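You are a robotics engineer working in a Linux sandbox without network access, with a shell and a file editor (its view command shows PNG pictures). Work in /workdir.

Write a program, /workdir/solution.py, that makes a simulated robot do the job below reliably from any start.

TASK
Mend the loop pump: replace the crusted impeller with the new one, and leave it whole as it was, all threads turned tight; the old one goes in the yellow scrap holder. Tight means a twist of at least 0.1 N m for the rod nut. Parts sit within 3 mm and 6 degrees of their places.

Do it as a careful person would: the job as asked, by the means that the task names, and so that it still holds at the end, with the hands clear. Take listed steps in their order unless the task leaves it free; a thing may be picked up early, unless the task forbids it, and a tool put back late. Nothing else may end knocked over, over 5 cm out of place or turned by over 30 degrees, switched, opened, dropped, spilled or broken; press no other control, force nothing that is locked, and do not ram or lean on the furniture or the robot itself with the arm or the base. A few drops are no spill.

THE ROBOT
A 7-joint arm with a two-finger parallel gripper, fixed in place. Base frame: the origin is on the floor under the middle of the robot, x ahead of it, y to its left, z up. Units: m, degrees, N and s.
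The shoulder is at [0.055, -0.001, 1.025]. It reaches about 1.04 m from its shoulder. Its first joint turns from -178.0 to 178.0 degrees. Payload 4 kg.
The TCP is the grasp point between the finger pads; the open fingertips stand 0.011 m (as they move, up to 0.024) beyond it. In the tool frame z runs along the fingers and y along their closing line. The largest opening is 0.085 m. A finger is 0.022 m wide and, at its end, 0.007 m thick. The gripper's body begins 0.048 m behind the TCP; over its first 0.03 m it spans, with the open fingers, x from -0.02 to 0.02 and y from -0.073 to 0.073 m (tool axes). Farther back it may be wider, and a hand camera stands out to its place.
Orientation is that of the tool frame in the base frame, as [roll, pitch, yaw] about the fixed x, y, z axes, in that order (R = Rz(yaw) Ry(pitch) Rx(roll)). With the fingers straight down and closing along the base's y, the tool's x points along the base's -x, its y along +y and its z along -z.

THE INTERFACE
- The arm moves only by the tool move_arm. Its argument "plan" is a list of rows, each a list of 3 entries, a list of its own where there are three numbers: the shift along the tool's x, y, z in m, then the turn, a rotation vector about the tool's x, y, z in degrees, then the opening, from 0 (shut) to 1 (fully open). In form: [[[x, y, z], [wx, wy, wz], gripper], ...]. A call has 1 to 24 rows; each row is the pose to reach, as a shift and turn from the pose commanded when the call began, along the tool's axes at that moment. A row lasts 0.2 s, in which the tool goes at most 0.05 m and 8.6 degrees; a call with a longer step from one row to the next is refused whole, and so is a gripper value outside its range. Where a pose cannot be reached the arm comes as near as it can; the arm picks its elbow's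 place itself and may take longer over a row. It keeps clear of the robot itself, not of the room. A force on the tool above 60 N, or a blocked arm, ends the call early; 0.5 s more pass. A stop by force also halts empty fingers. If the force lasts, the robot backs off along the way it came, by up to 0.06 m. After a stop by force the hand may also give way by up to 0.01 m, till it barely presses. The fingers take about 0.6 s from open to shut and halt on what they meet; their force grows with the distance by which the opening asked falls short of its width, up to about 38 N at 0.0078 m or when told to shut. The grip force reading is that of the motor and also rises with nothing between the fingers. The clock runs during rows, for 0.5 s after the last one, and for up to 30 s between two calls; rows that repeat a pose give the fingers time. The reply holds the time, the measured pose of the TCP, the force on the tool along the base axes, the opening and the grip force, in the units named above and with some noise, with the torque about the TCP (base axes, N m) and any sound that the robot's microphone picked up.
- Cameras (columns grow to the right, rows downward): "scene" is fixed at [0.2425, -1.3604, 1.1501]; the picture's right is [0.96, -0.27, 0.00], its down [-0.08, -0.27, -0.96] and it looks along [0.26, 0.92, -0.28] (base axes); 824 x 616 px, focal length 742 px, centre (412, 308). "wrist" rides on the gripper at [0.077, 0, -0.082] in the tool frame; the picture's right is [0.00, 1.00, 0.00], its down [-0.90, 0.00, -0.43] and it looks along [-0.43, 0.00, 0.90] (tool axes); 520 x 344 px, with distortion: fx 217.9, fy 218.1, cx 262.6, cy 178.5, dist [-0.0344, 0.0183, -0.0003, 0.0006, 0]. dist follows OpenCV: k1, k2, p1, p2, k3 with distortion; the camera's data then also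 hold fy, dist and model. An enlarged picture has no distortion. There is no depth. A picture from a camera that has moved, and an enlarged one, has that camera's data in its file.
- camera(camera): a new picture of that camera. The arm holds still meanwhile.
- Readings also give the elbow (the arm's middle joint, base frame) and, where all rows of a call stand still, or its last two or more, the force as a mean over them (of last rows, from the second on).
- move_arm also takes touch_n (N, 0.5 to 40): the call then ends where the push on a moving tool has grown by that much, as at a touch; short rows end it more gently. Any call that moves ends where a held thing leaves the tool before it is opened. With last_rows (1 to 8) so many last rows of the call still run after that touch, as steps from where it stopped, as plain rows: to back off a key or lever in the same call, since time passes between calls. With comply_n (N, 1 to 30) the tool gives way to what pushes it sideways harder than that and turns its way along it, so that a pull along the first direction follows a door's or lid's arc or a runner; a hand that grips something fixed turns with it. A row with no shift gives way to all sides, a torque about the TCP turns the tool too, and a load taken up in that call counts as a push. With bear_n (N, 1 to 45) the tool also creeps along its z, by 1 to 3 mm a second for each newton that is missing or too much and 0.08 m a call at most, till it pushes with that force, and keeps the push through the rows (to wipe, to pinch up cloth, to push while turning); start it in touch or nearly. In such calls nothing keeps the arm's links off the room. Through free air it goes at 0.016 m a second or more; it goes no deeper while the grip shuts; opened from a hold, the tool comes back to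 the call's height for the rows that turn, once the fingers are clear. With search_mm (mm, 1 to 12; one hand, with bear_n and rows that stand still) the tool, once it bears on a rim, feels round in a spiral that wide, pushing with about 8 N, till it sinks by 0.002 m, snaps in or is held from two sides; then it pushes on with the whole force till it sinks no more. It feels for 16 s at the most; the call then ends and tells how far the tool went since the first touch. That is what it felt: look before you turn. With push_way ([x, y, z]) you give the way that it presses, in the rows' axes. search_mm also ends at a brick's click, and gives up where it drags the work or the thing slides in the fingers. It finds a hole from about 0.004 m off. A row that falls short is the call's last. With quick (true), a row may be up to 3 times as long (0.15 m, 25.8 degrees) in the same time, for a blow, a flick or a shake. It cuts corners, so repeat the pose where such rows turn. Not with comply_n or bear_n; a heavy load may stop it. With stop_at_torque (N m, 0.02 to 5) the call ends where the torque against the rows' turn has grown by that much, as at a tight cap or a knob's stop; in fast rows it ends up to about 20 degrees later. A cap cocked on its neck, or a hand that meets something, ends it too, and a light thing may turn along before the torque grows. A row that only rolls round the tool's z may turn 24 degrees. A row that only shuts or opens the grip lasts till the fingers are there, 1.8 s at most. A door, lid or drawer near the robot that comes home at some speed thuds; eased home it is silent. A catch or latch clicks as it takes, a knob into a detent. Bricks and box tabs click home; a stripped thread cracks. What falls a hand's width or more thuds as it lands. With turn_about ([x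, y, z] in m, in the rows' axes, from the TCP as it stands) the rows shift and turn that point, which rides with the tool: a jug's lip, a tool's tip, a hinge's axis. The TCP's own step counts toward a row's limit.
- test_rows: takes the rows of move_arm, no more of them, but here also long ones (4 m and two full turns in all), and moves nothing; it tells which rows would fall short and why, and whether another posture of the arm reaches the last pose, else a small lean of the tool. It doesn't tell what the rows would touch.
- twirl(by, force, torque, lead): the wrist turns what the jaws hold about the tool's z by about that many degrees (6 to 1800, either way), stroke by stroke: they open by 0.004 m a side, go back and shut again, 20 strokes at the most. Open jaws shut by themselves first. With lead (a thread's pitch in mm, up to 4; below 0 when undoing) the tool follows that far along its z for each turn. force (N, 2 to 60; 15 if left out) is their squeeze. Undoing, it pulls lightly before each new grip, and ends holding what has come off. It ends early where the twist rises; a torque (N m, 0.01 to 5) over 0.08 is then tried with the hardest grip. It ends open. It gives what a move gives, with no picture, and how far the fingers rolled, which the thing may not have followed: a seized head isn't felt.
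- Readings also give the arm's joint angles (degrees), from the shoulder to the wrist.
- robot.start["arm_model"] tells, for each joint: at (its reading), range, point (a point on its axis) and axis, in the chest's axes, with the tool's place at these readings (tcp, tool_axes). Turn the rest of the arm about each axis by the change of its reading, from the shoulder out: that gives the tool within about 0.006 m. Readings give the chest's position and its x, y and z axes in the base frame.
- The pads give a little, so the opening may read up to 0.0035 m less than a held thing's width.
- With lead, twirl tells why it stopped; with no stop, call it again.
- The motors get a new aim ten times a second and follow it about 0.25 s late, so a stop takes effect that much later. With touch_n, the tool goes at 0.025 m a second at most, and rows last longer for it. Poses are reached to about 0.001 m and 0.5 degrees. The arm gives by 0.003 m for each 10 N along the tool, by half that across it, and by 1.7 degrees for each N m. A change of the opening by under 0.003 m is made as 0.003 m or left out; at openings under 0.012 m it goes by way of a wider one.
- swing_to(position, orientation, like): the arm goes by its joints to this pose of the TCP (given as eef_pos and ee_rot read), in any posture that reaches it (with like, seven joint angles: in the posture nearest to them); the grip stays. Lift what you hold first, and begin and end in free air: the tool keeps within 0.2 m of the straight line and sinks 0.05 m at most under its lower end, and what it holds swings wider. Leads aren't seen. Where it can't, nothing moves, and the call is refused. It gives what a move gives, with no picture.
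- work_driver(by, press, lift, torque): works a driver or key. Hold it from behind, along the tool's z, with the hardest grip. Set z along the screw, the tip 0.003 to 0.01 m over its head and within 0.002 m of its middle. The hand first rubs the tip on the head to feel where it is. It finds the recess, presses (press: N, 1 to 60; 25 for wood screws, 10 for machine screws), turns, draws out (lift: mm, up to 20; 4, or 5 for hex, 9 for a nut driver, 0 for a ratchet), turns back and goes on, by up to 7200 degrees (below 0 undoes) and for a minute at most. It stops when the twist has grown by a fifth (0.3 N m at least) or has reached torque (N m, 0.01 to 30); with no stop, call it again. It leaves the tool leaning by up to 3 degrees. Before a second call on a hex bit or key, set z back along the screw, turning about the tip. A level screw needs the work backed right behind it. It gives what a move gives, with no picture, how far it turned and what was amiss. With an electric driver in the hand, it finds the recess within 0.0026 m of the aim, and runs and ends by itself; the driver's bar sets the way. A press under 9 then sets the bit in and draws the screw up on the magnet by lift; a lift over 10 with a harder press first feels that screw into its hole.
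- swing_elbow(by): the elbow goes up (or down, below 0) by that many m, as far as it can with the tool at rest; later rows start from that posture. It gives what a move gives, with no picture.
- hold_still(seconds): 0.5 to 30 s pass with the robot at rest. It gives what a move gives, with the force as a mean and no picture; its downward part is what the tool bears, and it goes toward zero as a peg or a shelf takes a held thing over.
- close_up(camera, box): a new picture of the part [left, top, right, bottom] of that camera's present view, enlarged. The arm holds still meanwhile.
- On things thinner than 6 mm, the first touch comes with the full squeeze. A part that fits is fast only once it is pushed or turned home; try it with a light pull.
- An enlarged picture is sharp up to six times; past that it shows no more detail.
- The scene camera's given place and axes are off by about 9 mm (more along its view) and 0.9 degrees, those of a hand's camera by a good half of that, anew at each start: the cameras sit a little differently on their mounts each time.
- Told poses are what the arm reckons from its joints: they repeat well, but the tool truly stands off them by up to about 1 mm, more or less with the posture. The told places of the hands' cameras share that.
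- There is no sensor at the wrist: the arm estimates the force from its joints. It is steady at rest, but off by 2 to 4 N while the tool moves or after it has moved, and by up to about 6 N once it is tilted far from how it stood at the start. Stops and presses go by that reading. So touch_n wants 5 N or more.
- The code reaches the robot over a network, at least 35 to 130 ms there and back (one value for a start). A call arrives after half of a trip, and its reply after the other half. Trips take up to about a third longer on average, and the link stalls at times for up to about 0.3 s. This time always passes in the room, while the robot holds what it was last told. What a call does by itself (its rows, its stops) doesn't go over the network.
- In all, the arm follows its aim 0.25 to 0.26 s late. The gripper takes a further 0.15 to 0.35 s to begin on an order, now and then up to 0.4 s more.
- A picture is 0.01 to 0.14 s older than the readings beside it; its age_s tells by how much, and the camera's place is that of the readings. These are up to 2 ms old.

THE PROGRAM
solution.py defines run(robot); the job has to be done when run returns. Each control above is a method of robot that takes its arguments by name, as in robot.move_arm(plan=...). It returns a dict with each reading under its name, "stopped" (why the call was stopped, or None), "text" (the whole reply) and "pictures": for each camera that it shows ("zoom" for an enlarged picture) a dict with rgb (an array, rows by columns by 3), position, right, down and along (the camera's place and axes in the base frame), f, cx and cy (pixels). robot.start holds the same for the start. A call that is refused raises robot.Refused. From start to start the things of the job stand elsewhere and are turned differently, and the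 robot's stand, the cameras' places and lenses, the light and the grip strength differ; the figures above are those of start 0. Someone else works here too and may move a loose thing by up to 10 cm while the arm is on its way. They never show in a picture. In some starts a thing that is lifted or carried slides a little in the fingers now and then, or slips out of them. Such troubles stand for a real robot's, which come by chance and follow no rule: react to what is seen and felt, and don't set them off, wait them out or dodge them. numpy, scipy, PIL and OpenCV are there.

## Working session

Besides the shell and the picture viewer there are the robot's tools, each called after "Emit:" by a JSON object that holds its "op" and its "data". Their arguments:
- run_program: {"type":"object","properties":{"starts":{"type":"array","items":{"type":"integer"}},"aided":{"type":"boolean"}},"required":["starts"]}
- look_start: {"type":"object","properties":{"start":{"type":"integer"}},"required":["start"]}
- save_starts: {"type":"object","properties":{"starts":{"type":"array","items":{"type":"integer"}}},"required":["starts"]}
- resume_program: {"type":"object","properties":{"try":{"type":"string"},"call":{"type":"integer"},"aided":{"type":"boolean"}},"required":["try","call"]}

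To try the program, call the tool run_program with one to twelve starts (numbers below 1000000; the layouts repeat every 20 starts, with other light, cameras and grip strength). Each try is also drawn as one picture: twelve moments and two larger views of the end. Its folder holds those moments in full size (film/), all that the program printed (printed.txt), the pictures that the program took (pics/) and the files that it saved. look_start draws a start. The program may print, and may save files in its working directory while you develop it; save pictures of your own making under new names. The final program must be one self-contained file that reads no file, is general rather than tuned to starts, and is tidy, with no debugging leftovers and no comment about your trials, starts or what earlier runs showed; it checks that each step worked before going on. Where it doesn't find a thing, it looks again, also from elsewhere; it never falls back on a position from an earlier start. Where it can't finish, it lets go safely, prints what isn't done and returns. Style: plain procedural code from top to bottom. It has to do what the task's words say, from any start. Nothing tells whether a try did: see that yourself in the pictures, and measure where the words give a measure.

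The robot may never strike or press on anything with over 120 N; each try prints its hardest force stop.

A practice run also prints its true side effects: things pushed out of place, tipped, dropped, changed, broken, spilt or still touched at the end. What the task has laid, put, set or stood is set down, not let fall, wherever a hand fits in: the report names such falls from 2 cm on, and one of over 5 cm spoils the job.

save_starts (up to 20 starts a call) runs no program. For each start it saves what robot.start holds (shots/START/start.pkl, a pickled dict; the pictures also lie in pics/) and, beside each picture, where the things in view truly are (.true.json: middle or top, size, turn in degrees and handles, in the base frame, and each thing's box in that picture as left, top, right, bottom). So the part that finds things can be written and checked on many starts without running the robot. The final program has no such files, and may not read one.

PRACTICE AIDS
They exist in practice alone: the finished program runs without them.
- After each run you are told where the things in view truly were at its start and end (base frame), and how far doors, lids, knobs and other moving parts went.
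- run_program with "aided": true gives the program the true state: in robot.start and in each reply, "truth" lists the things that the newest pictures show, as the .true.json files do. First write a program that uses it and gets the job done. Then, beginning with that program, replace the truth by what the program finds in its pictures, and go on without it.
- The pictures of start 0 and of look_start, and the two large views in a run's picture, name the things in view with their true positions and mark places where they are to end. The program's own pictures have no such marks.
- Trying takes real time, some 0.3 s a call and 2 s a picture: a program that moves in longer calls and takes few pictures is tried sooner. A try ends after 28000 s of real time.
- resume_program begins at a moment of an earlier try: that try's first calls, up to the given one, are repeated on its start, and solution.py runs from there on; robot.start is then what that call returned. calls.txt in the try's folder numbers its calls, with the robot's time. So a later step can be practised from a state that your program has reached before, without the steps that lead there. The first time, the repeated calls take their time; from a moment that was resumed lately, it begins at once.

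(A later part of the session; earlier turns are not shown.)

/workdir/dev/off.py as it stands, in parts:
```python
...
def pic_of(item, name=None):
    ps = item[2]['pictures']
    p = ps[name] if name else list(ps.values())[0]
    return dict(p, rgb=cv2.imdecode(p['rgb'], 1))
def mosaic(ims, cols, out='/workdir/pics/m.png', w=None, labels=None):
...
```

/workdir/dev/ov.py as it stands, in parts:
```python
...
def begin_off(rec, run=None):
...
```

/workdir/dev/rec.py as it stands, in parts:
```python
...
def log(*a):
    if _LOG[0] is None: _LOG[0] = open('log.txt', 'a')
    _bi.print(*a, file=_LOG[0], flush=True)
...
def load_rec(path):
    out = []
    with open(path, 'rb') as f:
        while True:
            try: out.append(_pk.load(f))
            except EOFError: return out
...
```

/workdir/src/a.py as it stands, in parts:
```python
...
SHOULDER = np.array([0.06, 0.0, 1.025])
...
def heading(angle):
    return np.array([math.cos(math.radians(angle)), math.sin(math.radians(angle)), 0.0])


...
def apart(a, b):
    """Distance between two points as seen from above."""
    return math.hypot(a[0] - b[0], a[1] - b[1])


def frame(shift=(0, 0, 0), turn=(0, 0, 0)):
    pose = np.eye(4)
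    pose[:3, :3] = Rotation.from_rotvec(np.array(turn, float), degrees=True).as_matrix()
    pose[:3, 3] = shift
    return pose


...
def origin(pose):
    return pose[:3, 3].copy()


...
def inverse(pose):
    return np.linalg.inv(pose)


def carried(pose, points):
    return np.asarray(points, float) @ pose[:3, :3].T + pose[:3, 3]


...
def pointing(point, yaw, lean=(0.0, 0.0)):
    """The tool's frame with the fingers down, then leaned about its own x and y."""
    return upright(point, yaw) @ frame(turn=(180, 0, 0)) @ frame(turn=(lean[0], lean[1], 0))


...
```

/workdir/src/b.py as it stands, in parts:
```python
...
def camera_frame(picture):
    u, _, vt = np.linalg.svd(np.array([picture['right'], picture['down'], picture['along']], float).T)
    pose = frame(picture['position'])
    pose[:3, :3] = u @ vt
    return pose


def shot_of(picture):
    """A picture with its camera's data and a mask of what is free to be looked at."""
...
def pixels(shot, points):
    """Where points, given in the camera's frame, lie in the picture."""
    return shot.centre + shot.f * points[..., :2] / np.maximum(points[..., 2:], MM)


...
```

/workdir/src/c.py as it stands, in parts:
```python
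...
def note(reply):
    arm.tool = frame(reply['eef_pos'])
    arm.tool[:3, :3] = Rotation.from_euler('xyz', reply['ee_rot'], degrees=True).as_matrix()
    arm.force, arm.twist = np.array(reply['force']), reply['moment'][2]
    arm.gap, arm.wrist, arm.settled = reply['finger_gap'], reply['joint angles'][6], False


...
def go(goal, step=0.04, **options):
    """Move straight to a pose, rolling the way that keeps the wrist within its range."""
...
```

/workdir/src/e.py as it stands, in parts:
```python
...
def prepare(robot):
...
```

```bash
cd /workdir && cat src/e.py
```

```text
# ---------------------------------------------------------------------------------------------- looking before each step

def snap_past_held(points, margin=0.008):
    shot = snap(points, margin)
    if arm.held:
        blank_part(shot, arm.held.form, shot.tool @ arm.held.grip)
    return shot


def look_at_pump(post, level, gap=None):
    """Measure the pump from the pose post(), which depends on where the pump stands; follow it if it has been moved."""
    for _ in range(4):
        travel(post(), gap)
        shot = snap_past_held(np.concatenate([around(carried(pump.pose, z * UP), 0.05) for z in (0.05, ROD_TIP)]))
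        pose, score = fit_standing(shot, pump_shape(), turned(pump.pose, (-6, -3, 0, 3, 6)), 0.014, True, level)
        log('  pump', show(pose), round(score, 2))
        if score > 0.5:
            moved, pump.pose = apart(origin(pose), origin(pump.pose)), pose
            if moved < 0.008:
                return
        else:
            seek_pump()
    raise Stuck('the pump was not found again')


def look_at_rod_tips():
    shot = snap_past_held(carried(pump.pose, TIPS.points), 0.004)
    for _ in range(2):
        pump.pose = refine(shot, TIPS, pump.pose, np.array([1, 1, 0, 0, 0, 1.5]))
    log('  tips', show(pump.pose), round(likeness(shot, TIPS, pump.pose), 2))


def seek_pump():
    middle = carried(pump.pose, 0.1 * UP)
    travel(viewing(middle, azimuth(middle), 0.36, (0, 15)))
    shot = snap_past_held(around(middle, 0.17))
    pose, score = fit_standing(shot, pump_shape(), turned(pump.pose, range(-45, 46, 5)), 0.12, True)
    log('  seek pump', show(pose), round(score, 2))
    if score > 0.45:
        pump.pose = pose


def look_at_part(part):
    """Measure a part on the bench from over it, following it if it has been moved. Gives the yaw and lean to grip it with."""
    for _ in range(5):
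        way = choose_grip(part)
        post = raised(gripping(part, origin(part.pose), *way), 0.02) @ frame((0, 0, -0.035))
        if apart(origin(post), origin(arm.aim)) < 0.025 and abs(wrap(way[0] - yaw_and_lean(arm.aim)[0])) < 10:
            go(post, gap=part.width + 2 * ROOM)
        else:
            travel(post, part.width + 2 * ROOM)
        shot = snap(carried(part.pose, part.form.points), 0.02)
        pose, score = fit_standing(shot, part.form, turned(part.pose, (-8, -4, 0, 4, 8) if part.keyed else (0,)), 0.02, part.keyed)
        log('  part', part.name, np.round(way), show(pose), round(score, 2))
        if score > 0.55:
            moved, part.pose = apart(origin(pose), origin(part.pose)), pose
            if moved < 0.012:
                return way
        else:
            seek_part(part)
    raise Stuck(f'the {part.name} was not found')


def seek_part(part):
    middle = origin(part.pose)
    travel(viewing(middle, azimuth(middle), 0.33, (0, 25)), FULL_GAP)
    shot = snap(around(middle, 0.15))
    for other in pump.parts:
        if other is not part and not other.on_pump and other.pose is not None:
            blank_part(shot, other.form, other.pose)
    blank_part(shot, pump_shape(), pump.pose)
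    pose, score = fit_standing(shot, part.form, turned(part.pose, range(-60, 60, 5) if part.keyed else (0,)), 0.13, part.keyed)
    log('  seek part', show(pose), round(score, 2))
    if score > 0.4:
        part.pose = pose


def look_in_hand():
    """Measure how the held part sits in the fingers; it may have slid or swung between the pads."""
    part = arm.held
    shot = snap(carried(arm.tool @ part.grip, part.form.points), 0.01)
    firm, loose = np.array([3, 3, 0, 0, 0, 3 * part.keyed]), np.array([3, 3, 2, 2, 2, 3 * part.keyed])
    pose = refine(shot, part.form, search(shot, part.form, turned(shot.tool @ part.grip, (-3, 0, 3) if part.keyed else (0,)), 0.004), firm)
    pinch = frame((0, 0, finger_tip(part.width) - 0.006))
    slid = [shot.tool @ pinch @ frame((0, 0, dz * MM), (0, swing, 0)) @ inverse(pinch) @ part.grip
            for dz in range(-4, 15, 3) for swing in range(-24, 25, 6)]
    other = max((refine(shot, part.form, guess, loose) for guess in (pose, search(shot, part.form, slid, 0.008))),
                key=lambda laying: likeness(shot, part.form, laying))
    log('  in hand', part.name, 'was', (origin(part.grip)*1e3).round(2), 'firm', (origin(inverse(shot.tool) @ pose)*1e3).round(2), round(likeness(shot, part.form, pose), 2), 'loose', (origin(inverse(shot.tool) @ other)*1e3).round(2), (shot.tool[:3, :3].T @ (other[:3, 2] - pose[:3, 2])*57.3).round(1)[:2], round(likeness(shot, part.form, other), 2))
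    if likeness(shot, part.form, other) > likeness(shot, part.form, pose) + 0.06 \
            and (abs(other[2, 3] - pose[2, 3]) > 0.0015 or tilt_of(inverse(pose) @ other) > 2.5):
        pose = other
        log('  SLID')
    part.grip = inverse(shot.tool) @ pose


def sits_square(part):
    """Whether the held part sits in the fingers as it should for fitting."""
    look_in_hand()
    return tilt_of(frame(turn=(180, 0, 0)) @ part.grip) < 2.5 and abs(part.grip[0, 3] - part.ahead) < 0.0015 \
        and abs(part.grip[2, 3] - part.grip_z) < 0.003


# ---------------------------------------------------------------------------------------------- taking and setting down

def reach_down(tool):
    """Lower the open fingers round a part; they must meet nothing on the way."""
    if feel(tool) and np.linalg.norm(origin(arm.tool) - origin(tool)) > 0.002:
        log('  met something', (arm.tool[2, 3] - tool[2, 3])*1e3)
        raise Again


def grasp(part, pose, width):
    """Shut the jaws on a part that is in this pose."""
    arm.width = width
    jaws(0.0)
    if not -0.004 < arm.gap - width < 0.003:
        raise Again
    part.grip = inverse(arm.tool) @ pose
    part.grip[1, 3] = 0
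    arm.held = part


def let_go():
    arm.held = None
    jaws(arm.width + ROOM)


def rise_clear():
    """Draw the empty hand straight up until it is over the pump's height."""
    go(raised(arm.aim, max(bench.z + 0.21 - arm.aim[2, 3], 0.01)), 0.015)


def between_rods():
    """The tool's yaw that puts the camera between two rods and winds the wrist least."""
    return min((yaw_of(pump.pose) + 60 + 120 * k for k in range(3)), key=lambda yaw: abs(wrist_angle(yaw, origin(pump.pose))))


def over_pump(part, yaw):
    """The pose over a seated part in which the fingers clear the pump."""
    tool = gripping(part, origin(seat_of(part)), yaw)
    return raised(tool, bench.z + 0.225 - tool[2, 3])


def grip_on_pump(part, yaw):
    """Look at the pump, then reach down and grip a seated part with the tool at the yaw()."""
    look_at_pump(lambda: over_pump(part, yaw()), min(part.seat[2] + part.grip_z, ROD_TIP), FULL_GAP)
    tool = gripping(part, origin(seat_of(part)), yaw())
    go(raised(tool, bench.z + 0.205 - tool[2, 3]), gap=part.width + ROOM)
    reach_down(tool)
    grasp(part, seat_of(part), part.width)


def take_off_pump(part):
    grip_on_pump(part, between_rods)
    part.on_pump = False
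    if feel(raised(arm.aim, part.entry + 0.003), 10):
        log('  lift met something')
    go(raised(arm.aim, bench.z + ROD_TIP + 0.012 - (arm.aim @ part.grip)[2, 3]), 0.015)


def take_off_bench(part):
    yaw, lean = look_at_part(part)
    tool = gripping(part, origin(part.pose), yaw, lean)
    go(raised(tool, part.height + 0.026 - part.grip_z + 0.008 * (lean > 0)), gap=part.width + ROOM)
    reach_down(tool)
    grasp(part, part.pose, part.width)
    go(raised(arm.aim, 0.015), 0.01)


def set_down(pose):
    """Lower the held part until it stands in this pose, and let go."""
    part = arm.held
    travel(raised(pose, 0.025) @ inverse(part.grip))
    look_in_hand()
    go(raised(pose, 0.012) @ inverse(part.grip), 0.012)
    touched = feel(raised(pose, -0.008) @ inverse(part.grip), 5, 0.002)
    log('  down', touched, ((arm.tool @ part.grip)[2, 3] - pose[2, 3])*1e3)
    part.pose, part.grip_yaw = pose, yaw_and_lean(arm.aim)[0]
    let_go()
    go(raised(arm.aim, part.height + 0.04 - part.grip_z), 0.015)


def park():
    set_down(choose_spot(arm.held, arm.aim @ arm.held.grip))


def scrap():
    """Set the held part down in the middle of the scrap holder."""
    part, standing = arm.held, obstacles(arm.held)
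    poses = [pose for pose in turned(upright(bench.holder), range(0, 360, 15))
             if abs(wrist_angle(yaw_and_lean(pose @ inverse(part.grip))[0], bench.holder)) < 150]
    set_down(max(poses, key=lambda pose: clearance(raised(pose, 0.06) @ inverse(part.grip), part.width, standing)))


def shift_pump(goal):
    """Take the whole pump by its tube, ease its weight off the mat and slide it to a point a few cm away."""
    def yaw():
        way = goal - origin(pump.pose)
        return min((yaw_of(pump.pose) + 60 + 120 * k for k in range(3)), key=lambda angle: abs(heading(angle) @ way))
    grip_on_pump(pump.whole, yaw)
    slide = frame(goal - origin(pump.pose))
    go(raised(arm.aim, 0.012), 0.002, free=False)
    go(slide @ arm.aim, 0.003, free=False)
    go(raised(arm.aim, -0.012), 0.002, free=False)
    let_go()
    pump.pose = slide @ pump.pose
    rise_clear()


# ---------------------------------------------------------------------------------------------- fitting parts

def insert(part, yaw, rest=0.0):
    """Slide the held part on until it stands rest over its seat. yaw() is the tool's yaw, where the part leaves that free."""
    def holding(height):
        pose = raised(seat_of(part), height)
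        if not part.keyed:
            pose = pose @ frame(turn=(yaw() - yaw_and_lean(pose @ inverse(part.grip))[0]) * UP)
        return pose @ inverse(part.grip)

    def height():
        return (arm.tool @ part.grip)[2, 3] - seat_of(part)[2, 3]
    over_rods = ROD_TIP - part.seat[2]
    for _ in range(3):
        look_at_pump(lambda: holding(over_rods + 0.028), min(part.seat[2] + part.entry, ROD_TIP))
        if over_rods < 0.03:
            look_at_rod_tips()
        if not sits_square(part):
            break
        go(holding(over_rods + 0.006), 0.01)
        if over_rods > 0.03:
            if feel(holding(part.entry + 0.004)):
                log('  met something', show(arm.tool @ part.grip))
        error = inverse(seat_of(part)) @ arm.tool @ part.grip
        log('    off', (origin(error)*1e3).round(2), round(yaw_of(error), 1))
        touched = feel(holding(rest - 0.006), 5, 0.002)
        log('  inserted', part.name, touched, round(height()*1e3, 2), arm.force, (origin(inverse(seat_of(part)) @ arm.tool @ part.grip)*1e3).round(2)[:2])
        for _ in range(2):
            if rest + 0.001 < height() < part.entry + 0.002:
                feel_way_in()
                log('  SEARCHED', round(height()*1e3, 2), arm.force, (origin(inverse(seat_of(part)) @ arm.tool @ part.grip)*1e3).round(2)[:2])
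        if height() < rest + 0.001:
            part.on_pump, part.pose = True, None
            return
        go(raised(arm.aim, max(part.entry + 0.004 - height(), 0.002)), 0.003, free=False)
    park()
    raise Again


def feel_way_in():
    """The held part stands on a rim: feel round for the way in, pressing lightly."""
    start_from(arm.robot.move_arm(plan=[[[0, 0, 0], [0, 0, 0], 0.0]] * 3, bear_n=8, search_mm=2))


def install(part):
    take_off_bench(part)
    insert(part, between_rods)
    let_go()
    rise_clear()


# ---------------------------------------------------------------------------------------------- the nuts

STROKE = 320
THREAD = 0.005
LEAD = PITCH * STROKE / 360


def come_round_nut(nut, wound):
    """Bring the open jaws round a nut on its rod."""
    def yaw():
        return azimuth(origin(seat_of(nut))) + wound
    look_at_pump(lambda: over_pump(nut, yaw()), ROD_TIP, 0.06)
    tool = gripping(nut, origin(seat_of(nut)) + nut.rise * UP, yaw())
    go(raised(tool, 0.018), gap=nut.width + ROOM)
    reach_down(tool)


def grip_nut(nut, wound):
    """With the open jaws round a nut: wind the wrist, centre on the nut and shut. Gives the nut's height over its seat, as seen."""
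    if abs(wound - winding()) > 5:
        roll(wound - winding())
    guess = raised(seat_of(nut), nut.rise)
    shot = snap(carried(guess, NUT.points))
    pose, score = fit_standing(shot, NUT, [guess], 0.005)
    seen = refine(shot, NUT, pose, np.array([3, 3, 2, 0, 0, 0]))[2, 3] - seat_of(nut)[2, 3]
    log('  nut', show(pose)[0], round(score, 2), 'rise', round(nut.rise*1e3, 2), 'seen', round(seen*1e3, 2), 'moved', ((origin(pose) - origin(guess))*1e3).round(2)[:2])
    if score < 0.5:
        raise Again
    pump.pose = frame(origin(pose) - origin(guess)) @ pump.pose
    go(gripping(nut, origin(pose), yaw_of(arm.aim)))
    grasp(nut, pose, nut.width)
    return seen


def comes_away(nut):
    """Pull lightly on the held nut. If it follows, lift it off its rod; if not, ease off again."""
    before = arm.tool[2, 3]
    nudge(0.0025)
    log('  pull', round((arm.tool[2, 3] - before)*1e3, 2))
    if arm.tool[2, 3] - before < 0.0013:
        nudge(-0.0025)
        return False
    nut.on_pump = nut.caught = False
    nut.grip = inverse(arm.tool) @ upright(origin(arm.tool) - nut.grip_z * UP)
    go(raised(arm.aim, 0.015), 0.005)
    return True


def undo(nut):
    """Unscrew a nut and lift it off its rod."""
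    come_round_nut(nut, -STROKE / 2)
    for _ in range(14):
        grip_nut(nut, -STROKE / 2)
        roll(STROKE, free=False)
        nut.rise = min(nut.rise + LEAD, THREAD)
        if nut.rise > 0.8 * THREAD and comes_away(nut):
            return
        let_go()
    raise Stuck('a rod nut does not come off')


def do_up(nut):
    """Set a nut on its rod, start it until a light pull shows that it has caught, and run it down."""
    if nut.on_pump:
        come_round_nut(nut, STROKE / 2)
    else:
        take_off_bench(nut)
    for _ in range(16):
        if not nut.on_pump:
            insert(nut, lambda: azimuth(origin(seat_of(nut))) + STROKE / 2, THREAD)
            nut.rise = THREAD - LEAD / 2
        if not arm.held:
            grip_nut(nut, STROKE / 2)
        if not nut.caught:
            nudge(-0.0008)
        free = roll(-STROKE, free=False, **({'stop_at_torque': 0.4} if nut.caught else {}))
        log('  stroke', free, arm.twist)
        nut.rise = max(nut.rise - LEAD, 0.0)
        if not nut.caught and nut.rise < THREAD - 2 * LEAD:
            if comes_away(nut):
                continue
            nut.caught = True
        let_go()
        if nut.rise == 0:
            return rise_clear()
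    raise Stuck('a rod nut does not catch its thread')


def tighten(nut):
    """Turn a nut until the twist is reached, and once more to see that it holds."""
    come_round_nut(nut, 70)
    for _ in range(6):
        seen = grip_nut(nut, 70)
        arm.held = None
        reply = arm.robot.twirl(by=270, torque=0.2, lead=PITCH / MM, force=30)
        start_from(reply)
        let_go()
        log('  twirl', reply['stopped'], reply.get('fingers rolled'))
        if 'torque asked' in str(reply['stopped']) and abs(reply['fingers rolled']) < 30 and seen < 0.0015:
            return rise_clear()
    raise Stuck('a rod nut does not come tight')


# ---------------------------------------------------------------------------------------------- the job

def prepare(robot):
    arm.robot, arm.opening, arm.width, arm.held = robot, FULL_GAP, FULL_GAP - ROOM, None
    start_from(robot.start)
    picture = robot.start['pictures']['wrist']
    eye.mount, eye.fix = inverse(arm.tool) @ camera_frame(picture), np.eye(4)
    eye.f, eye.centre, eye.size = picture['f'], np.array([picture['cx'], picture['cy']]), np.array(picture['rgb'].shape[1::-1])
    bench.z = BENCH_HEIGHT
    list_parts()


def get_bearings():
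    overview, holder_view = survey()
    calibrate()
    map_bench(overview)
    bench.holder = find_holder(holder_view) - 0.016 * UP
    log('  holder', bench.holder.round(4))
    pump.new.pose[2, 3] = bench.z + 0.004


def persist(step, *args):
    """Do a step, and again from its start if the part is missed or gets away."""
    for _ in range(6):
        log('STEP', step.__name__, [getattr(a, 'name', a) for a in args])
        try:
            return step(*args)
        except Again:
            dropped, arm.held = arm.held, None
            log('  AGAIN', dropped is not None)
            jaws(max(arm.opening, arm.width + ROOM))
            if dropped and not dropped.on_pump:
                fell_from = arm.tool @ dropped.grip
                dropped.pose = upright((*fell_from[:2, 3], bench.z), yaw_of(fell_from))
            rise_clear()
    raise Stuck('a part keeps getting away')


def bring_near(part):
    take_off_bench(part)
    park()


def remove(part):
    if not part.on_pump:
        take_off_bench(part)
    elif part.form is NUT:
        undo(part)
    else:
        take_off_pump(part)
    if part is pump.old:
        scrap()
    else:
        park()


def run(robot):
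    prepare(robot)
    persist(get_bearings)
    too_far = max(apart(origin(seat_of(nut)), SHOULDER) for nut in pump.nuts) - 0.672
    outward = too_far * heading(azimuth(origin(pump.pose)))
    if too_far > 0.004:
        persist(shift_pump, origin(pump.pose) - outward)
    keep_places()
    persist(bring_near, pump.new)
    for part in (*pump.nuts, pump.top, pump.tube, pump.cover, pump.old):
        persist(remove, part)
    for part in (pump.new, pump.cover, pump.tube, pump.top):
        persist(install, part)
    for nut in pump.nuts[::-1]:
        persist(do_up, nut)
    for nut in pump.nuts[::-1]:
        persist(tighten, nut)
    if too_far > 0.004:
        persist(shift_pump, origin(pump.pose) + outward)
    look_at_pump(lambda: over_pump(pump.top, between_rods()), ROD_TIP, FULL_GAP)
```

```bash
cd /workdir && cat dev/mk.sh dev/st.sh dev/l.sh dev/lg.sh dev/rec.py dev/ed.py dev/ov.py dev/off.py dev/x3.py; ls runs | tail -30; ls runs/016_start23 runs/016_start23/film
```

```text
#!/bin/bash
cd /workdir; bash dev/build.sh "src/a.py src/b.py src/c.py src/d.py src/e.py $EXTRA" $1 $2
#!/bin/bash
# summary of notable events; usage: st.sh prefix
for d in /workdir/runs/$1*; do r=$(basename $d); echo "== $r grip $(grep -o ' g 0.018[0-9]* [0-9.]*' $d/log.txt | head -1)"; bash /workdir/dev/l.sh $r 0 99999 400 | awk '/STEP/{step=$2" "$3" "$4} /AGAIN|SLID|SEARCHED|Stuck|Error|met some|seek|REFUSED|out of reach|heard|down False|TURN|FOUND/{ if ($0 ~ /^#/) {n=$1; sub(/.*\[./,""); print "  " n, $0} else print "  " step, "|", $0}' | cut -c1-${2:-150} | head -${3:-14}; done
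#!/bin/bash
# program's own log lines; usage: l.sh run [from to] [width]
awk -v a=${2:-0} -v b=${3:-99999} '/^#/{n=substr($1,2)+0} n>=a&&n<=b{ if ($0 !~ /^#/ && $0 !~ /^      T/) print n $0; else if ($0 ~ /^#.*(stopped|heard|reach|REFUSED)/ && $0 !~ /changed by as much/) print }' /workdir/runs/$1/log.txt | sed -e 's/array(//g; s/np.float64//g; s/  */ /g; s/\([0-9]\.[0-9][0-9][0-9][0-9]\)[0-9]*/\1/g; s/\[ /[/g' | cut -c1-${4:-170}
#!/bin/bash
# usage: lg.sh run from to
awk -v a=$2 -v b=$3 '/^#/{n=substr($1,2)+0} n>=a&&n<=b' /workdir/runs/$1/log.txt | sed -e "s/the force on the tool changed by as much as was asked; the commanded pose now lies on the/touch;/; s/{'camera': //; s/, 'box.*//; s/move_ //; s/'fingers rolled: /roll /" | cut -c1-${4:-200}

# ---------------------------------------------------------------- development harness
import pickle as _pk, os as _os, time as _time, traceback as _tb, builtins as _bi
_LOG = [None]
def log(*a):
    if _LOG[0] is None: _LOG[0] = open('log.txt', 'a')
    _bi.print(*a, file=_LOG[0], flush=True)
def show(p): return (origin(p)*1e3).round(2), round(yaw_of(p), 1), round(tilt_of(p), 1)
np.set_printoptions(suppress=True)
def _pack(r):
    r = dict(r)
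    r['pictures'] = {k: dict(p, rgb=cv2.imencode('.png', p['rgb'])[1]) for k, p in r.get('pictures', {}).items()}
    return r
def _unpack(r):
    r = dict(r)
    r['pictures'] = {k: dict(p, rgb=cv2.imdecode(p['rgb'], 1)) for k, p in r['pictures'].items()}
    return r
def load_rec(path):
    out = []
    with open(path, 'rb') as f:
        while True:
            try: out.append(_pk.load(f))
            except EOFError: return out
_STD = ('clock','eef_pos','ee_rot','force','moment','finger_gap','grasp_force','joint angles','elbow','chest position','chest axes',"joints allow a turn about the tool's z of",'mean force','stops so far')
class Break(BaseException): pass
class Rec:
    def __init__(self, robot, replay=None, upto=0):
        self.robot, self.Refused, self.n = robot, robot.Refused, 0
        self.old = load_rec(replay)[:upto+1] if replay else []
        self.f = open('rec.pkl', 'wb')
        first = self.old[0] if self.old else ('start', {}, _pack(robot.start))
        _pk.dump(first, self.f)
        self.start = _unpack(first[2])
    def __getattr__(self, name):
        def call(**kw):
            if self.n + 1 == len(self.old) and 'after' in globals() and not self.__dict__.get('broke'):
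                self.broke = True; raise Break()
            self.n += 1
            if self.n < len(self.old):
                item = self.old[self.n]
                if item[0] != name: raise RuntimeError(f'replay differs at {self.n}: {item[0]} / {name}')
            else:
                try: item = (name, kw, _pack(getattr(self.robot, name)(**kw)))
                except self.Refused as e: item = (name, kw, str(e))
            _pk.dump(item, self.f); self.f.flush()
            if isinstance(item[2], str):
                log(f'#{self.n} {name} REFUSED', item[2]); raise self.Refused(item[2])
            r = _unpack(item[2])
            opts = {k: v for k, v in kw.items() if k not in ('plan', 'like')}
            if name in ('camera', 'close_up'):
                log(f'#{self.n} {name}', opts)
                for t in r.get('truth', []):
                    if 'tilt' in t and t['name'] not in ('leaflet',):
                        key = (t['name'], tuple(t['centre']), t['yaw'], t['tilt'])
                        if key not in self.__dict__.setdefault('told', set()):
                            self.told.add(key); log('      T', t['name'], t['centre'], 'yaw', t['yaw'], 'tilt', t['tilt'], t['foot_top_z'])
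            elif 'eef_pos' in r:
                extra = [l for l in r['text'].split('\n') if l.split(':')[0] not in _STD]
                log(f"#{self.n} {name[:5]} t{r['clock']}", *r['eef_pos'], '|', *r['ee_rot'], 'F', *r['force'], 'Mz', r['moment'][2], 'g', r['finger_gap'], r['grasp_force'], 'j7', r['joint angles'][6], opts or '', extra or '')
            else: log(f'#{self.n} {name}', r['text'])
            return r
        return call
_run = run
def run(robot):
    t = _time.process_time()
    try:
        try: _run(Rec(robot, *REPLAY))
        except Break: log('--- after'); after()
    except Exception:
        log(_tb.format_exc())
    log('cpu', _time.process_time() - t)
def sub(f, a, b):
    f = '/workdir/src/' + f + '.py'
    s = open(f).read(); assert s.count(a) == 1, (f, a, s.count(a)); open(f, 'w').write(s.replace(a, b))
def func(f, name, new):
    import re
    p = '/workdir/src/' + f + '.py'; s = open(p).read()
    m = re.search(r'^def ' + name + r'\(.*?(?=\n\n\n|\n*\Z)', s, re.S | re.M); assert m, name
    open(p, 'w').write(s[:m.start()] + new.strip('\n') + s[m.end():])
import sys; sys.path.insert(0, '/workdir/dev')
from off import *
import time, re
def log(*a): pass
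for _f in 'abcd': exec(open(f'/workdir/src/{_f}.py').read())
def show(p): return np.round(origin(p)*1e3, 2), round(yaw_of(p), 1), np.round(p[:2, 2]*57.3, 1)
np.set_printoptions(suppress=True)
def begin_off(rec, run=None):
    s = rec[0][2]
    tool = frame(s['eef_pos']); tool[:3,:3] = Rotation.from_euler('xyz', s['ee_rot'], degrees=True).as_matrix()
    picture = s['pictures']['wrist']
    eye.mount = inverse(tool) @ camera_frame(picture); eye.fix = np.eye(4)
    eye.f, eye.centre, eye.size = picture['f'], np.array([picture['cx'], picture['cy']]), np.array([520, 344])
    list_parts(); bench.z = 0.74; arm.held = None
    if run:
        line = [l for l in open(f'/workdir/runs/{run}/log.txt') if 'calibrated' in l][0]
        v = [float(x) for x in re.findall(r'-?\d+\.\d*', line)]
        eye.fix = frame(np.array(v[:3])*MM, v[5:8]); pump.pose = upright(np.array(v[8:11])*MM, v[11]); bench.z = pump.pose[2, 3]
def opened(run):
    rec = load_rec(run); begin_off(rec, run); return rec
def shot_at(rec, n):
    k = max(i for i in range(n) if isinstance(rec[i][2], dict) and 'finger_gap' in rec[i][2]); r = rec[k][2]
    arm.tool = frame(r['eef_pos']); arm.gap = r['finger_gap']
    return hand_shot(pic_of(rec[n]))
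def truth_at(rec, n):
    T = {}
    for t in rec[n][2].get('truth', []): T.setdefault(t['name'], []).append(t)
    return T
def overlay(s, items, k=2, crop=None):
    im = s.rgb.copy(); im[s.free == 0] = im[s.free == 0]*0.6 + np.array([60, 0, 60])
    im = cv2.resize(im, None, fx=k, fy=k, interpolation=cv2.INTER_CUBIC)
    for form, pose in items:
        for u in outline(s, form, inverse(viewpoint(s)) @ pose)[1]:
            if abs(u).max() < 3000: cv2.circle(im, tuple(np.round(((u + 0.5)*k - 0.5)*8).astype(int)), 7, (255, 0, 0), -1, cv2.LINE_AA, 3)
    if crop:
        c = ((pixels_of(s, carried(items[0][1], items[0][0].points)).mean(0))*k).astype(int)
        x = int(np.clip(c[0] - crop//2, 0, im.shape[1] - crop)); y = int(np.clip(c[1] - crop//2, 0, im.shape[0] - crop))
        im = im[y:y+crop, x:x+crop]
    return im
import pickle, cv2, numpy as np
def load_rec(run):
    out = []
    with open(f'/workdir/runs/{run}/rec.pkl', 'rb') as f:
        while True:
            try: out.append(pickle.load(f))
            except EOFError: return out
def pic_of(item, name=None):
    ps = item[2]['pictures']
    p = ps[name] if name else list(ps.values())[0]
    return dict(p, rgb=cv2.imdecode(p['rgb'], 1))
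def mosaic(ims, cols, out='/workdir/pics/m.png', w=None, labels=None):
    ims = [cv2.cvtColor(i, cv2.COLOR_GRAY2RGB) if i.ndim == 2 else i for i in ims]
    if w: ims = [cv2.resize(i, (w, int(i.shape[0]*w/i.shape[1])), interpolation=cv2.INTER_AREA if w < i.shape[1] else cv2.INTER_CUBIC) for i in ims]
    H = max(i.shape[0] for i in ims); W = max(i.shape[1] for i in ims)
    M = np.zeros((H*((len(ims)+cols-1)//cols), W*cols, 3), np.uint8)
    for k, i in enumerate(ims):
        y, x = H*(k//cols), W*(k%cols)
        M[y:y+i.shape[0], x:x+i.shape[1]] = np.clip(i, 0, 255)
        if labels: cv2.putText(M, str(labels[k]), (x+3, y+13), 0, 0.42, (255,0,255), 1)
    cv2.imwrite(out, M[..., ::-1])
if __name__ == '__main__':
    import sys
    rec = load_rec(sys.argv[1]); ns = [int(a) for a in sys.argv[4:]]
    mosaic([pic_of(rec[n])['rgb'] for n in ns], int(sys.argv[2]), w=int(sys.argv[3]), labels=ns)

def shift_pump(goal, lift, z, knob):
    look_at_pump(lambda: over_pump(pump.top, between_rods()), ROD_TIP, FULL_GAP)
    way = origin(goal) - origin(pump.pose)
    along = math.degrees(math.atan2(way[1], way[0])) + 90
    if knob:
        yaw = min((along, along + 180), key=lambda yaw: abs(wrist_angle(yaw, origin(pump.pose))))
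        hold = pump.top; seat = seat_of(pump.top)
    else:
        yaws = [yaw_of(pump.pose) + 60 + 120 * k for k in range(3)]
        yaw = min(yaws, key=lambda yaw: abs(wrap(yaw - along, 180)))
        hold = new_part('pump', TOP, (0, 0, 0), width=57, opening=70, grip_z=z, ahead=4); seat = pump.pose
    tool = gripping(hold, origin(seat), yaw)
    travel(raised(tool, bench.z + 0.205 - tool[2, 3]), hold.opening)
    reach_down(tool)
    grasp(hold, seat)
    before = pump.pose
    go(raised(arm.aim, lift), 0.002, free=False)
    go(goal @ inverse(pump.pose) @ arm.aim, 0.003, free=False)
    feel(raised(arm.aim, -lift), 30, 0.002)
    let_go()
    pump.pose = goal
    go(raised(arm.aim, bench.z + 0.21 - arm.aim[2, 3]), 0.01)
    look_at_pump(lambda: over_pump(pump.top, between_rods()), ROD_TIP, FULL_GAP)
    log('SHIFT', lift, z, knob, round(wrap(yaw - along, 180)), 'asked', (way*1e3).round(1), round(wrap(yaw_of(goal) - yaw_of(before)), 1), 'left', ((origin(goal) - origin(pump.pose))*1e3).round(1), round(wrap(yaw_of(goal) - yaw_of(pump.pose)), 1))

def run(robot):
    prepare(robot)
    overview, holder_view = survey()
    calibrate()
    home = pump.pose
    near = frame(-0.035 * heading(azimuth(origin(home)))) @ home
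    for args in ((0.012, 145, False), (0.012, 133, False), (0.016, 140, False)):
        shift_pump(near, *args)
        shift_pump(home, *args)
007_start1
007_start15
007_start7
008_start1
009_start1
010_start14
010_start7
010_start9
011_start14
011_start7
011_start9
012_start9
013_start0
013_start4
013_start5
013_start6
014_start19
014_start5
014_start8
015_start5
016_start20
016_start21
016_start22
016_start23
016_start24
016_start25
016_start26
016_start27
016_start28
016_start29
runs/016_start23:
calls.txt
film
film.png
log.txt
pics
printed.txt
rec.pkl
solution.py

runs/016_start23/film:
00_0s.png
01_42s.png
02_80s.png
03_127s.png
04_178s.png
05_258s.png
06_402s.png
07_560s.png
08_731s.png
09_857s.png
10_1006s.png
11_1123s.png
```

```bash
cd /workdir && dev/st.sh 016 200 14 | head -120
```

```text
bash: dev/st.sh: Permission denied
```

```bash
cd /workdir && chmod +x dev/*.sh && dev/st.sh 016 170 12 | head -100
```

```text
== 016_start20 grip  g 0.0184 40.9
  install ['pump cover'] | 352 seek part ([265.16, -427.04, 740.02]), -46.2, 0.0) 0.92
== 016_start21 grip  g 0.0188 40.6
  install ['new impeller'] | 350 SEARCHED -0.39 [-6.5 0.6 7.4] [0.19 0.26]
== 016_start22 grip  g 0.0184 21.9
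  bring_near ['new impeller'] | 40 AGAIN True
  bring_near ['new impeller'] | 54 SLID
  remove ['crusted impeller'] | 338 SLID
  install ['reservoir tube'] | 394 SLID
  do_up ['rod nut'] | 427 AGAIN True
  do_up ['rod nut'] | 436 seek part ([325.89, -517.66, 739.51]), -160.0, 0.0) 0.64
  do_up ['rod nut'] | 444 seek part ([326.14, -517.43, 739.51]), -160.0, 0.0) 0.56
  do_up ['rod nut'] | 452 seek part ([327.17, -520.01, 739.51]), -160.0, 0.0) 0.44
  do_up ['rod nut'] | 460 seek part ([326.12, -517.55, 739.51]), -160.0, 0.0) 0.53
  do_up ['rod nut'] | 468 seek part ([326.83, -519.58, 739.51]), -160.0, 0.0) 0.45
  do_up ['rod nut'] | 468 raise Stuck(f'the {part.name} was not found')
  do_up ['rod nut'] | 468<run_path>.Stuck: the rod nut was not found
== 016_start23 grip  g 0.0187 29.1
  do_up ['rod nut'] | 575 seek part ([398.31, -531.56, 740.7 ]), -120.0, 0.0) 0.94
  do_up ['rod nut'] | 581 met something 47.4023
  do_up ['rod nut'] | 581 AGAIN False
  do_up ['rod nut'] | 588 met something 46.6023
  do_up ['rod nut'] | 588 AGAIN False
  do_up ['rod nut'] | 595 met something 46.4023
  do_up ['rod nut'] | 595 AGAIN False
  do_up ['rod nut'] | 602 met something 46.6023
  do_up ['rod nut'] | 602 AGAIN False
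  do_up ['rod nut'] | 609 met something 46.7023
  do_up ['rod nut'] | 609 AGAIN False
  do_up ['rod nut'] | 616 met something 46.7023
== 016_start24 grip  g 0.0183 33.7
== 016_start25 grip  g 0.0183 30.2
== 016_start26 grip  g 0.0185 38.8
  remove ['rod nut'] | 178 SLID
  install ['reservoir top'] | 398 SEARCHED -0.3 [0. 0.5 -0.9] [1.43 0.18]
  do_up ['rod nut'] | 408 AGAIN False
  do_up ['rod nut'] | 417 seek part ([597.59, -297.76, 740.04]), -39.9, 0.0) 0.9
== 016_start27 grip  g 0.0187 37.7
  install ['new impeller'] | 353 AGAIN False
  install ['new impeller'] | 362 seek part ([373.65, -538.06, 740.01]), -0.1, 0.0) 0.92
== 016_start28 grip  g 0.0184 33.5
== 016_start29 grip  g 0.0184 38.5
  remove ['crusted impeller'] | 311 met something 46.6580
  remove ['crusted impeller'] | 311 AGAIN False
  do_up ['rod nut'] | 421 SLID
  do_up ['rod nut'] | 547 seek part ([495.79, -331.05, 740.04]), -39.9, 0.0) 0.92
```

View /workdir/runs/016_start23/film.png

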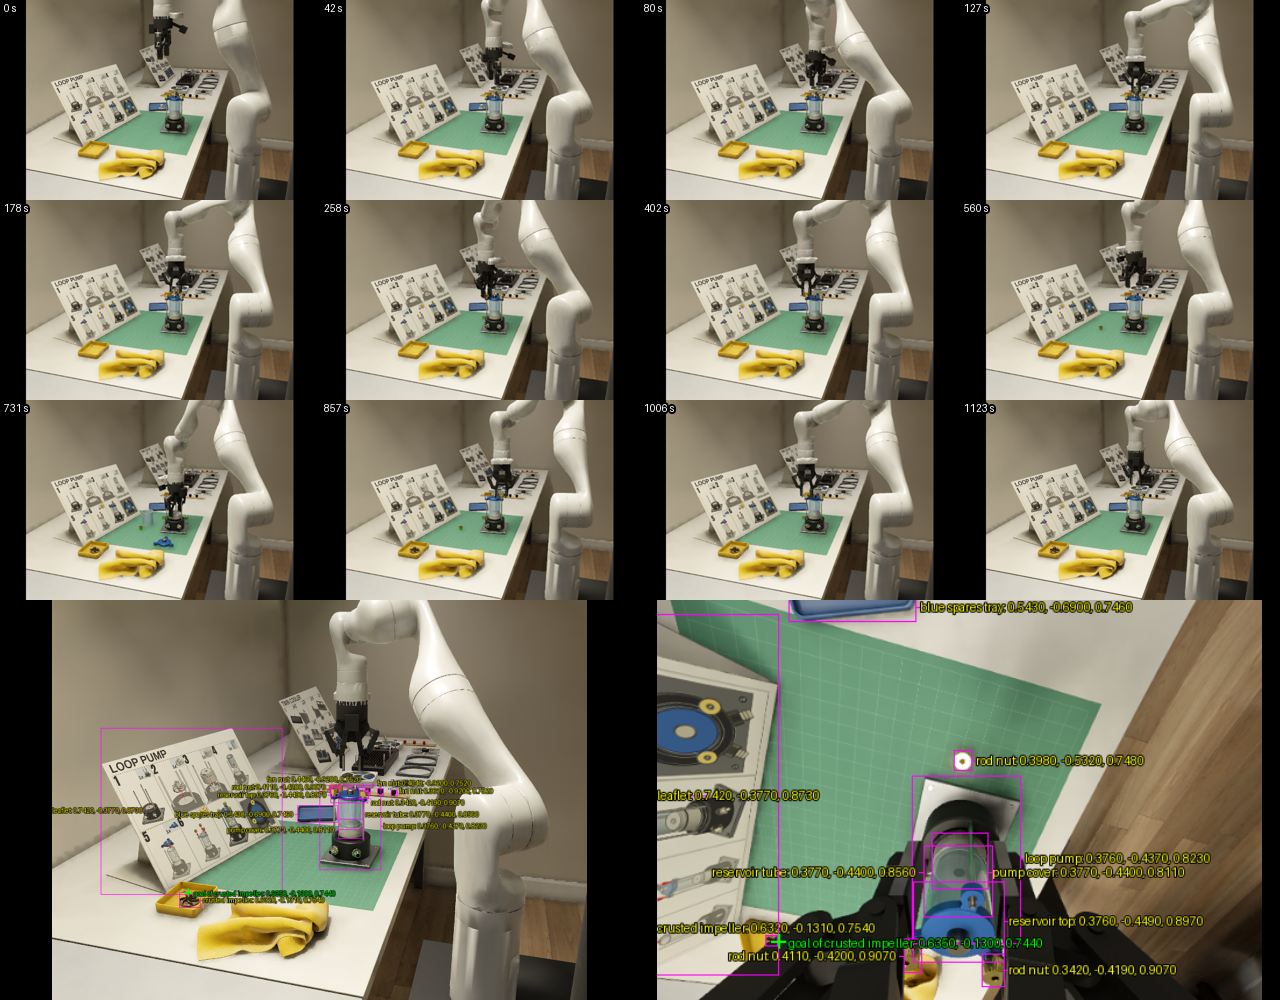

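```bash
cd /workdir && python3 -c "
import cv2,glob,numpy as np
fs=sorted(glob.glob('runs/016_start23/film/*.png'))
print(cv2.imread(fs[0]).shape)
ims=[]
for k,(x,y) in ((0,(330,0)),(1,(330,110)),(2,(330,110)),(7,(330,110)),(11,(330,110)),(8,(330,180))):
    im=cv2.imread(fs[k]); 
    ims.append(cv2.resize(im[y:y+240,x:x+220],None,fx=2,fy=2,interpolation=cv2.INTER_CUBIC))
cv2.imwrite('pics/m.png',np.vstack([np.hstack(ims[:3]),np.hstack(ims[3:])]))
"; dev/lg.sh 016_start23 572 590 210
```

```text
(400, 640, 3)
#572 t1062.6 0.4596 -0.53 0.9506 | -179.8 0.0 -15.8 F -0.9 0.0 -2.0 Mz -0.16 g 0.0425 0.1 j7 38.4  
#573 t1065.2 0.4414 -0.5056 0.9629 | 180.0 -24.7 -53.1 F -2.1 1.0 -0.6 Mz 0.12 g 0.0846 0.2 j7 7.3  
#574 hold_ t1066.3 0.4414 -0.5057 0.9631 | 180.0 -24.8 -53.1 F -2.1 1.1 -0.6 Mz 0.12 g 0.0846 0.1 j7 7.3 {'seconds': 0.5} 
#575 close_up 'wrist'
  seek part (array([ 398.31, -531.56,  740.7 ]), -120.0, 0.0) 0.94
#576 t1068.2 0.3988 -0.5322 0.9497 | -179.9 0.0 -75.8 F -0.9 0.1 -0.8 Mz 0.11 g 0.0425 0.0 j7 -11.8  
#577 t1069.6 0.3988 -0.5312 0.8216 | -179.9 0.0 -75.7 F -0.8 -0.5 0.3 Mz 0.03 g 0.0425 0.2 j7 -9.9  
#578 hold_ t1070.7 0.3985 -0.5312 0.8217 | -179.9 0.0 -75.7 F -0.6 -0.2 -0.1 Mz 0.02 g 0.0425 0.1 j7 -9.9 {'seconds': 0.5} 
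#579 close_up 'wrist'
  part rod nut [-76.   0.] (array([ 398.51, -531.17,  740.7 ]), -120.0, 0.0) 0.84
#580 t1072.3 0.3992 -0.5337 0.8151 | -179.5 1.0 -75.6 F -7.4 7.4 46.5 Mz 0.0 g 0.0312 0.0 j7 -9.6  
#581 t1073.5 0.4001 -0.5359 0.8151 | -179.4 1.1 -75.6 F -0.9 -0.2 -0.7 Mz 0.0 g 0.0312 0.1 j7 -9.5 {'touch_n': 6} ["stopped in row 3: touch; row's line, as far along as the tool got"]
  met something 47.40236996266967
  AGAIN False
#582 t1074.3 0.3997 -0.5357 0.8146 | -179.4 0.9 -75.6 F -0.9 0.4 -0.6 Mz -0.01 g 0.0312 0.0 j7 -9.5  
#583 t1077.0 0.3999 -0.5353 0.9501 | -179.5 0.9 -75.7 F -1.4 -0.2 -1.6 Mz 0.04 g 0.0312 0.1 j7 -11.7  
STEP do_up ['rod nut']
#584 t1079.2 0.3981 -0.531 0.8236 | -179.9 0.2 -75.6 F -1.6 1.7 -1.0 Mz -0.1 g 0.0425 0.1 j7 -10.0  
#585 hold_ t1080.3 0.398 -0.5312 0.824 | -179.9 0.2 -75.6 F -1.2 1.5 -0.8 Mz -0.04 g 0.0425 0.0 j7 -10.0 {'seconds': 0.5} 
#586 close_up 'wrist'
      T new impeller [0.376, -0.439, 0.805] yaw -48.0 tilt 0 [0.795, 0.815]
  part rod nut [-76.   0.] (array([ 398.38, -531.3 ,  740.7 ]), -120.0, 0.0) 0.84
#587 t1082.1 0.3986 -0.5335 0.8151 | -179.5 1.2 -75.6 F -8.7 8.6 44.0 Mz 0.11 g 0.0312 0.1 j7 -9.6  
#588 t1083.3 0.3992 -0.5356 0.8143 | -179.4 1.4 -75.5 F -1.1 0.2 -0.7 Mz -0.01 g 0.0312 0.1 j7 -9.5 {'touch_n': 6} ["stopped in row 3: touch; row's line, as far along as the tool got"]
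  met something 46.60236996266964
  AGAIN False
#589 t1084.1 0.3989 -0.5352 0.8145 | -179.4 1.1 -75.5 F -0.9 0.1 -1.1 Mz -0.01 g 0.0312 0.0 j7 -9.5  
#590 t1087.5 0.3996 -0.5333 0.9498 | -179.5 1.2 -75.5 F -1.8 -0.6 -0.9 Mz 0.01 g 0.0312 0.0 j7 -11.7  
STEP do_up ['rod nut']Traceback (most recent call last):
  File "<string>", line 9, in <module>
    cv2.imwrite('pics/m.png',np.vstack([np.hstack(ims[:3]),np.hstack(ims[3:])]))
                                                           ~~~~~~~~~^^^^^^^^^
    return _nx.concatenate(arrs, 1, dtype=dtype, casting=casting)
           ~~~~~~~~~~~~~~~^^^^^^^^^^^^^^^^^^^^^^^^^^^^^^^^^^^^^^^
ValueError: all the input array dimensions except for the concatenation axis must match exactly, but along dimension 0, the array at index 0 has size 480 and the array at index 2 has size 440
```

```bash
cd /workdir && cat > dev/x4.py <<'EOF'

def run(robot):
    prepare(robot)
    cam = camera_frame(robot.start['pictures']['scene'])
    look = math.degrees(math.atan2(cam[1, 2], cam[0, 2]))
    p = origin(cam) + 0.0
    best = None
    for d in np.arange(0.3, 1.5, 0.02):
        q = origin(cam) + d * heading(look); q[2] = 0.97
        if 0.4 < apart(q, SHOULDER) < 0.66: best = q; break
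    log(best, look)
    for yaw, gap in ((look + 90, 0.031), (look, 0.031), (look, 0.069), (look - 90, 0.069), (look + 180, 0.085)):
        go(pointing(best, yaw), gap=gap)
        note(robot.hold_still(seconds=0.5))
        robot.camera(camera='scene')
EOF
EXTRA=dev/x4.py dev/mk.sh && tail -c 300 dev/build.sh
```

```text
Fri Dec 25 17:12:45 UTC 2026
#!/bin/bash
# usage: build.sh "file1 file2" [replay_try upto]
cd /workdir
cat $1 dev/rec.py > solution.py
if [ -n "$2" ]; then echo "REPLAY = ('/workdir/runs/$2/rec.pkl', $3)" >> solution.py; else echo "REPLAY = ()" >> solution.py; fi
python3 -m py_compile solution.py && date
```

Emit:
{"op": "run_program", "data": {"starts": [0], "aided": true}}

```text
start 0: the program ran to its end; ended at 24 s after 16 calls; force stops 0; side effects: none; picture: runs/017_start0/film.png
truly, at the start (base frame, m): loop pump middle [0.421, -0.5, 0.823], turned -136.0 degrees; new impeller middle [0.432, -0.81, 0.754], turned -100.0 degrees; pump cover middle [0.423, -0.502, 0.811], turned -136.0 degrees; reservoir tube middle [0.423, -0.502, 0.856], turned -136.0 degrees; reservoir top middle [0.43, -0.509, 0.897], turned -136.0 degrees; rod nut middle [0.451, -0.531, 0.907], turned -136.0 degrees; rod nut middle [0.434, -0.464, 0.907], turned -136.0 degrees; rod nut middle [0.384, -0.512, 0.907], turned -136.0 degrees; yellow scrap holder top [0.585, -0.28, 0.744], turned -90.0 degrees
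truly, at the end (base frame, m): loop pump middle [0.421, -0.5, 0.823], turned -136.0 degrees; new impeller middle [0.432, -0.81, 0.754], turned -100.0 degrees; pump cover middle [0.423, -0.502, 0.811], turned -136.0 degrees; reservoir tube middle [0.423, -0.502, 0.856], turned -136.0 degrees; reservoir top middle [0.43, -0.509, 0.897], turned -136.0 degrees; rod nut middle [0.451, -0.531, 0.907], turned -136.0 degrees; rod nut middle [0.434, -0.464, 0.907], turned -136.0 degrees; rod nut middle [0.384, -0.512, 0.907], turned -136.0 degrees; yellow scrap holder top [0.585, -0.28, 0.744], turned -90.0 degrees; leaflet middle [0.808, -0.546, 0.873], turned -81.0 degrees; drip towel middle [0.37, -0.227, 0.76], its own corners [[0.311, -0.199, 0.741], [0.344, -0.313, 0.741], [0.413, -0.321, 0.741], [0.466, -0.112, 0.742]], 29% lying open; blue spares tray middle [0.447, -0.83, 0.746], turned -100.0 degrees
```

```bash
cd /workdir && cat runs/017_start0/log.txt | cut -c1-150; cat > dev/t12.py <<'EOF'
from ov import *
rec = load_rec('017_start0'); begin_off(rec)
ims = []
for n, it in enumerate(rec):
    if it[0] == 'camera':
        s = shot_of(pic_of(it)); r = rec[n-1][2]
        tool = frame(r['eef_pos']); tool[:3,:3] = Rotation.from_euler('xyz', r['ee_rot'], degrees=True).as_matrix()
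        k = 2
        im = cv2.resize(s.rgb, None, fx=k, fy=k, interpolation=cv2.INTER_CUBIC)
        cam = inverse(s.told)
        ax = 0 if abs(tool[:3,0] @ s.told[:3,0]) > 0.7 else 1
        for z in np.arange(0.02, -0.33, -0.02):
            for u in np.arange(-0.12, 0.121, 0.02):
                p = np.zeros(3); p[ax] = u; p[2] = z
                q = pixels(s, carried(cam @ tool, p))*k
                cv2.circle(im, tuple(q.astype(int)), 3 if abs(u) < 1e-6 or abs(z/0.1 - round(z/0.1)) < 1e-6 else 1, (255,0,0) if u >= -1e-6 else (0,0,255), -1)
        c = (pixels(s, carried(cam @ tool, np.array([0,0,-0.13])))*k).astype(int)
        x = max(0, c[0]-250); y = max(0, c[1]-400)
        ims.append(im[y:y+800, x:x+500])
mosaic(ims[:3], 3)
EOF
cd dev && python3 t12.py
```

```text
[ 0.48720092 -0.49430448  0.97      ] 74.22324115952117
#1 move_ t3.2 0.4875 -0.494 0.9694 | 179.9 -0.3 164.5 F -0.5 -0.4 0.1 Mz -0.22 g 0.0312 0.1 j7 -142.0  
#2 hold_ t4.3 0.4876 -0.4937 0.9702 | 179.9 0.0 164.5 F -0.9 -0.1 -0.2 Mz -0.23 g 0.0312 0.1 j7 -141.9 {'seconds': 0.5} 
#3 camera {'camera': 'scene'}
      T loop pump [0.421, -0.5, 0.823] yaw -136.0 tilt 0 [0.74, 0.906]
      T new impeller [0.432, -0.81, 0.754] yaw -100.0 tilt 0 [0.744, 0.764]
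      T pump cover [0.423, -0.502, 0.811] yaw -136.0 tilt 0 [0.795, 0.828]
      T reservoir tube [0.423, -0.502, 0.856] yaw -136.0 tilt 0 [0.821, 0.891]
      T reservoir top [0.43, -0.509, 0.897] yaw -136.0 tilt 0 [0.885, 0.91]
      T rod nut [0.451, -0.531, 0.907] yaw -136.0 tilt 0 [0.899, 0.915]
      T rod nut [0.434, -0.464, 0.907] yaw -136.0 tilt 0 [0.899, 0.915]
      T rod nut [0.384, -0.512, 0.907] yaw -136.0 tilt 0 [0.899, 0.915]
      T blue spares tray [0.447, -0.83, 0.746] yaw -100.0 tilt 0 [0.74, 0.752]
#4 move_ t9.0 0.4868 -0.4945 0.9704 | 180.0 -0.1 -32.3 F -0.8 -0.1 -0.7 Mz -0.12 g 0.0312 0.1 j7 13.3  
#5 move_ t12.2 0.487 -0.4944 0.9707 | 179.7 0.0 74.2 F -0.2 -0.2 0.0 Mz 0.0 g 0.0312 0.1 j7 114.7  
#6 hold_ t13.2 0.4873 -0.4942 0.9707 | 179.7 0.0 74.1 F -0.3 0.0 -0.3 Mz -0.03 g 0.0312 0.0 j7 114.6 {'seconds': 0.5} 
#7 camera {'camera': 'scene'}
#8 move_ t14.6 0.4873 -0.4942 0.9708 | 179.7 0.0 74.1 F -0.2 0.0 -0.3 Mz -0.03 g 0.069 0.0 j7 114.6  
#9 hold_ t15.7 0.4873 -0.4942 0.9708 | 179.7 0.0 74.1 F -0.3 -0.1 -0.3 Mz -0.02 g 0.069 0.1 j7 114.6 {'seconds': 0.5} 
#10 camera {'camera': 'scene'}
#11 move_ t18.6 0.4878 -0.4944 0.9703 | -180.0 0.0 -16.0 F -1.0 -1.1 -0.5 Mz -0.07 g 0.069 0.0 j7 29.1  
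#12 hold_ t19.6 0.4878 -0.4944 0.9702 | -179.9 0.0 -15.8 F -1.0 -1.1 -0.5 Mz -0.07 g 0.069 0.1 j7 29.3 {'seconds': 0.5} 
#13 camera {'camera': 'scene'}
#14 move_ t22.5 0.4877 -0.494 0.9704 | -180.0 -0.2 -106.0 F -1.1 -0.5 0.6 Mz -0.22 g 0.085 0.0 j7 -56.9  
#15 hold_ t23.6 0.4876 -0.494 0.9702 | -180.0 -0.1 -105.8 F -1.3 -0.6 0.6 Mz -0.22 g 0.085 0.0 j7 -56.7 {'seconds': 0.5} 
#16 camera {'camera': 'scene'}
cpu 0.342416842
```

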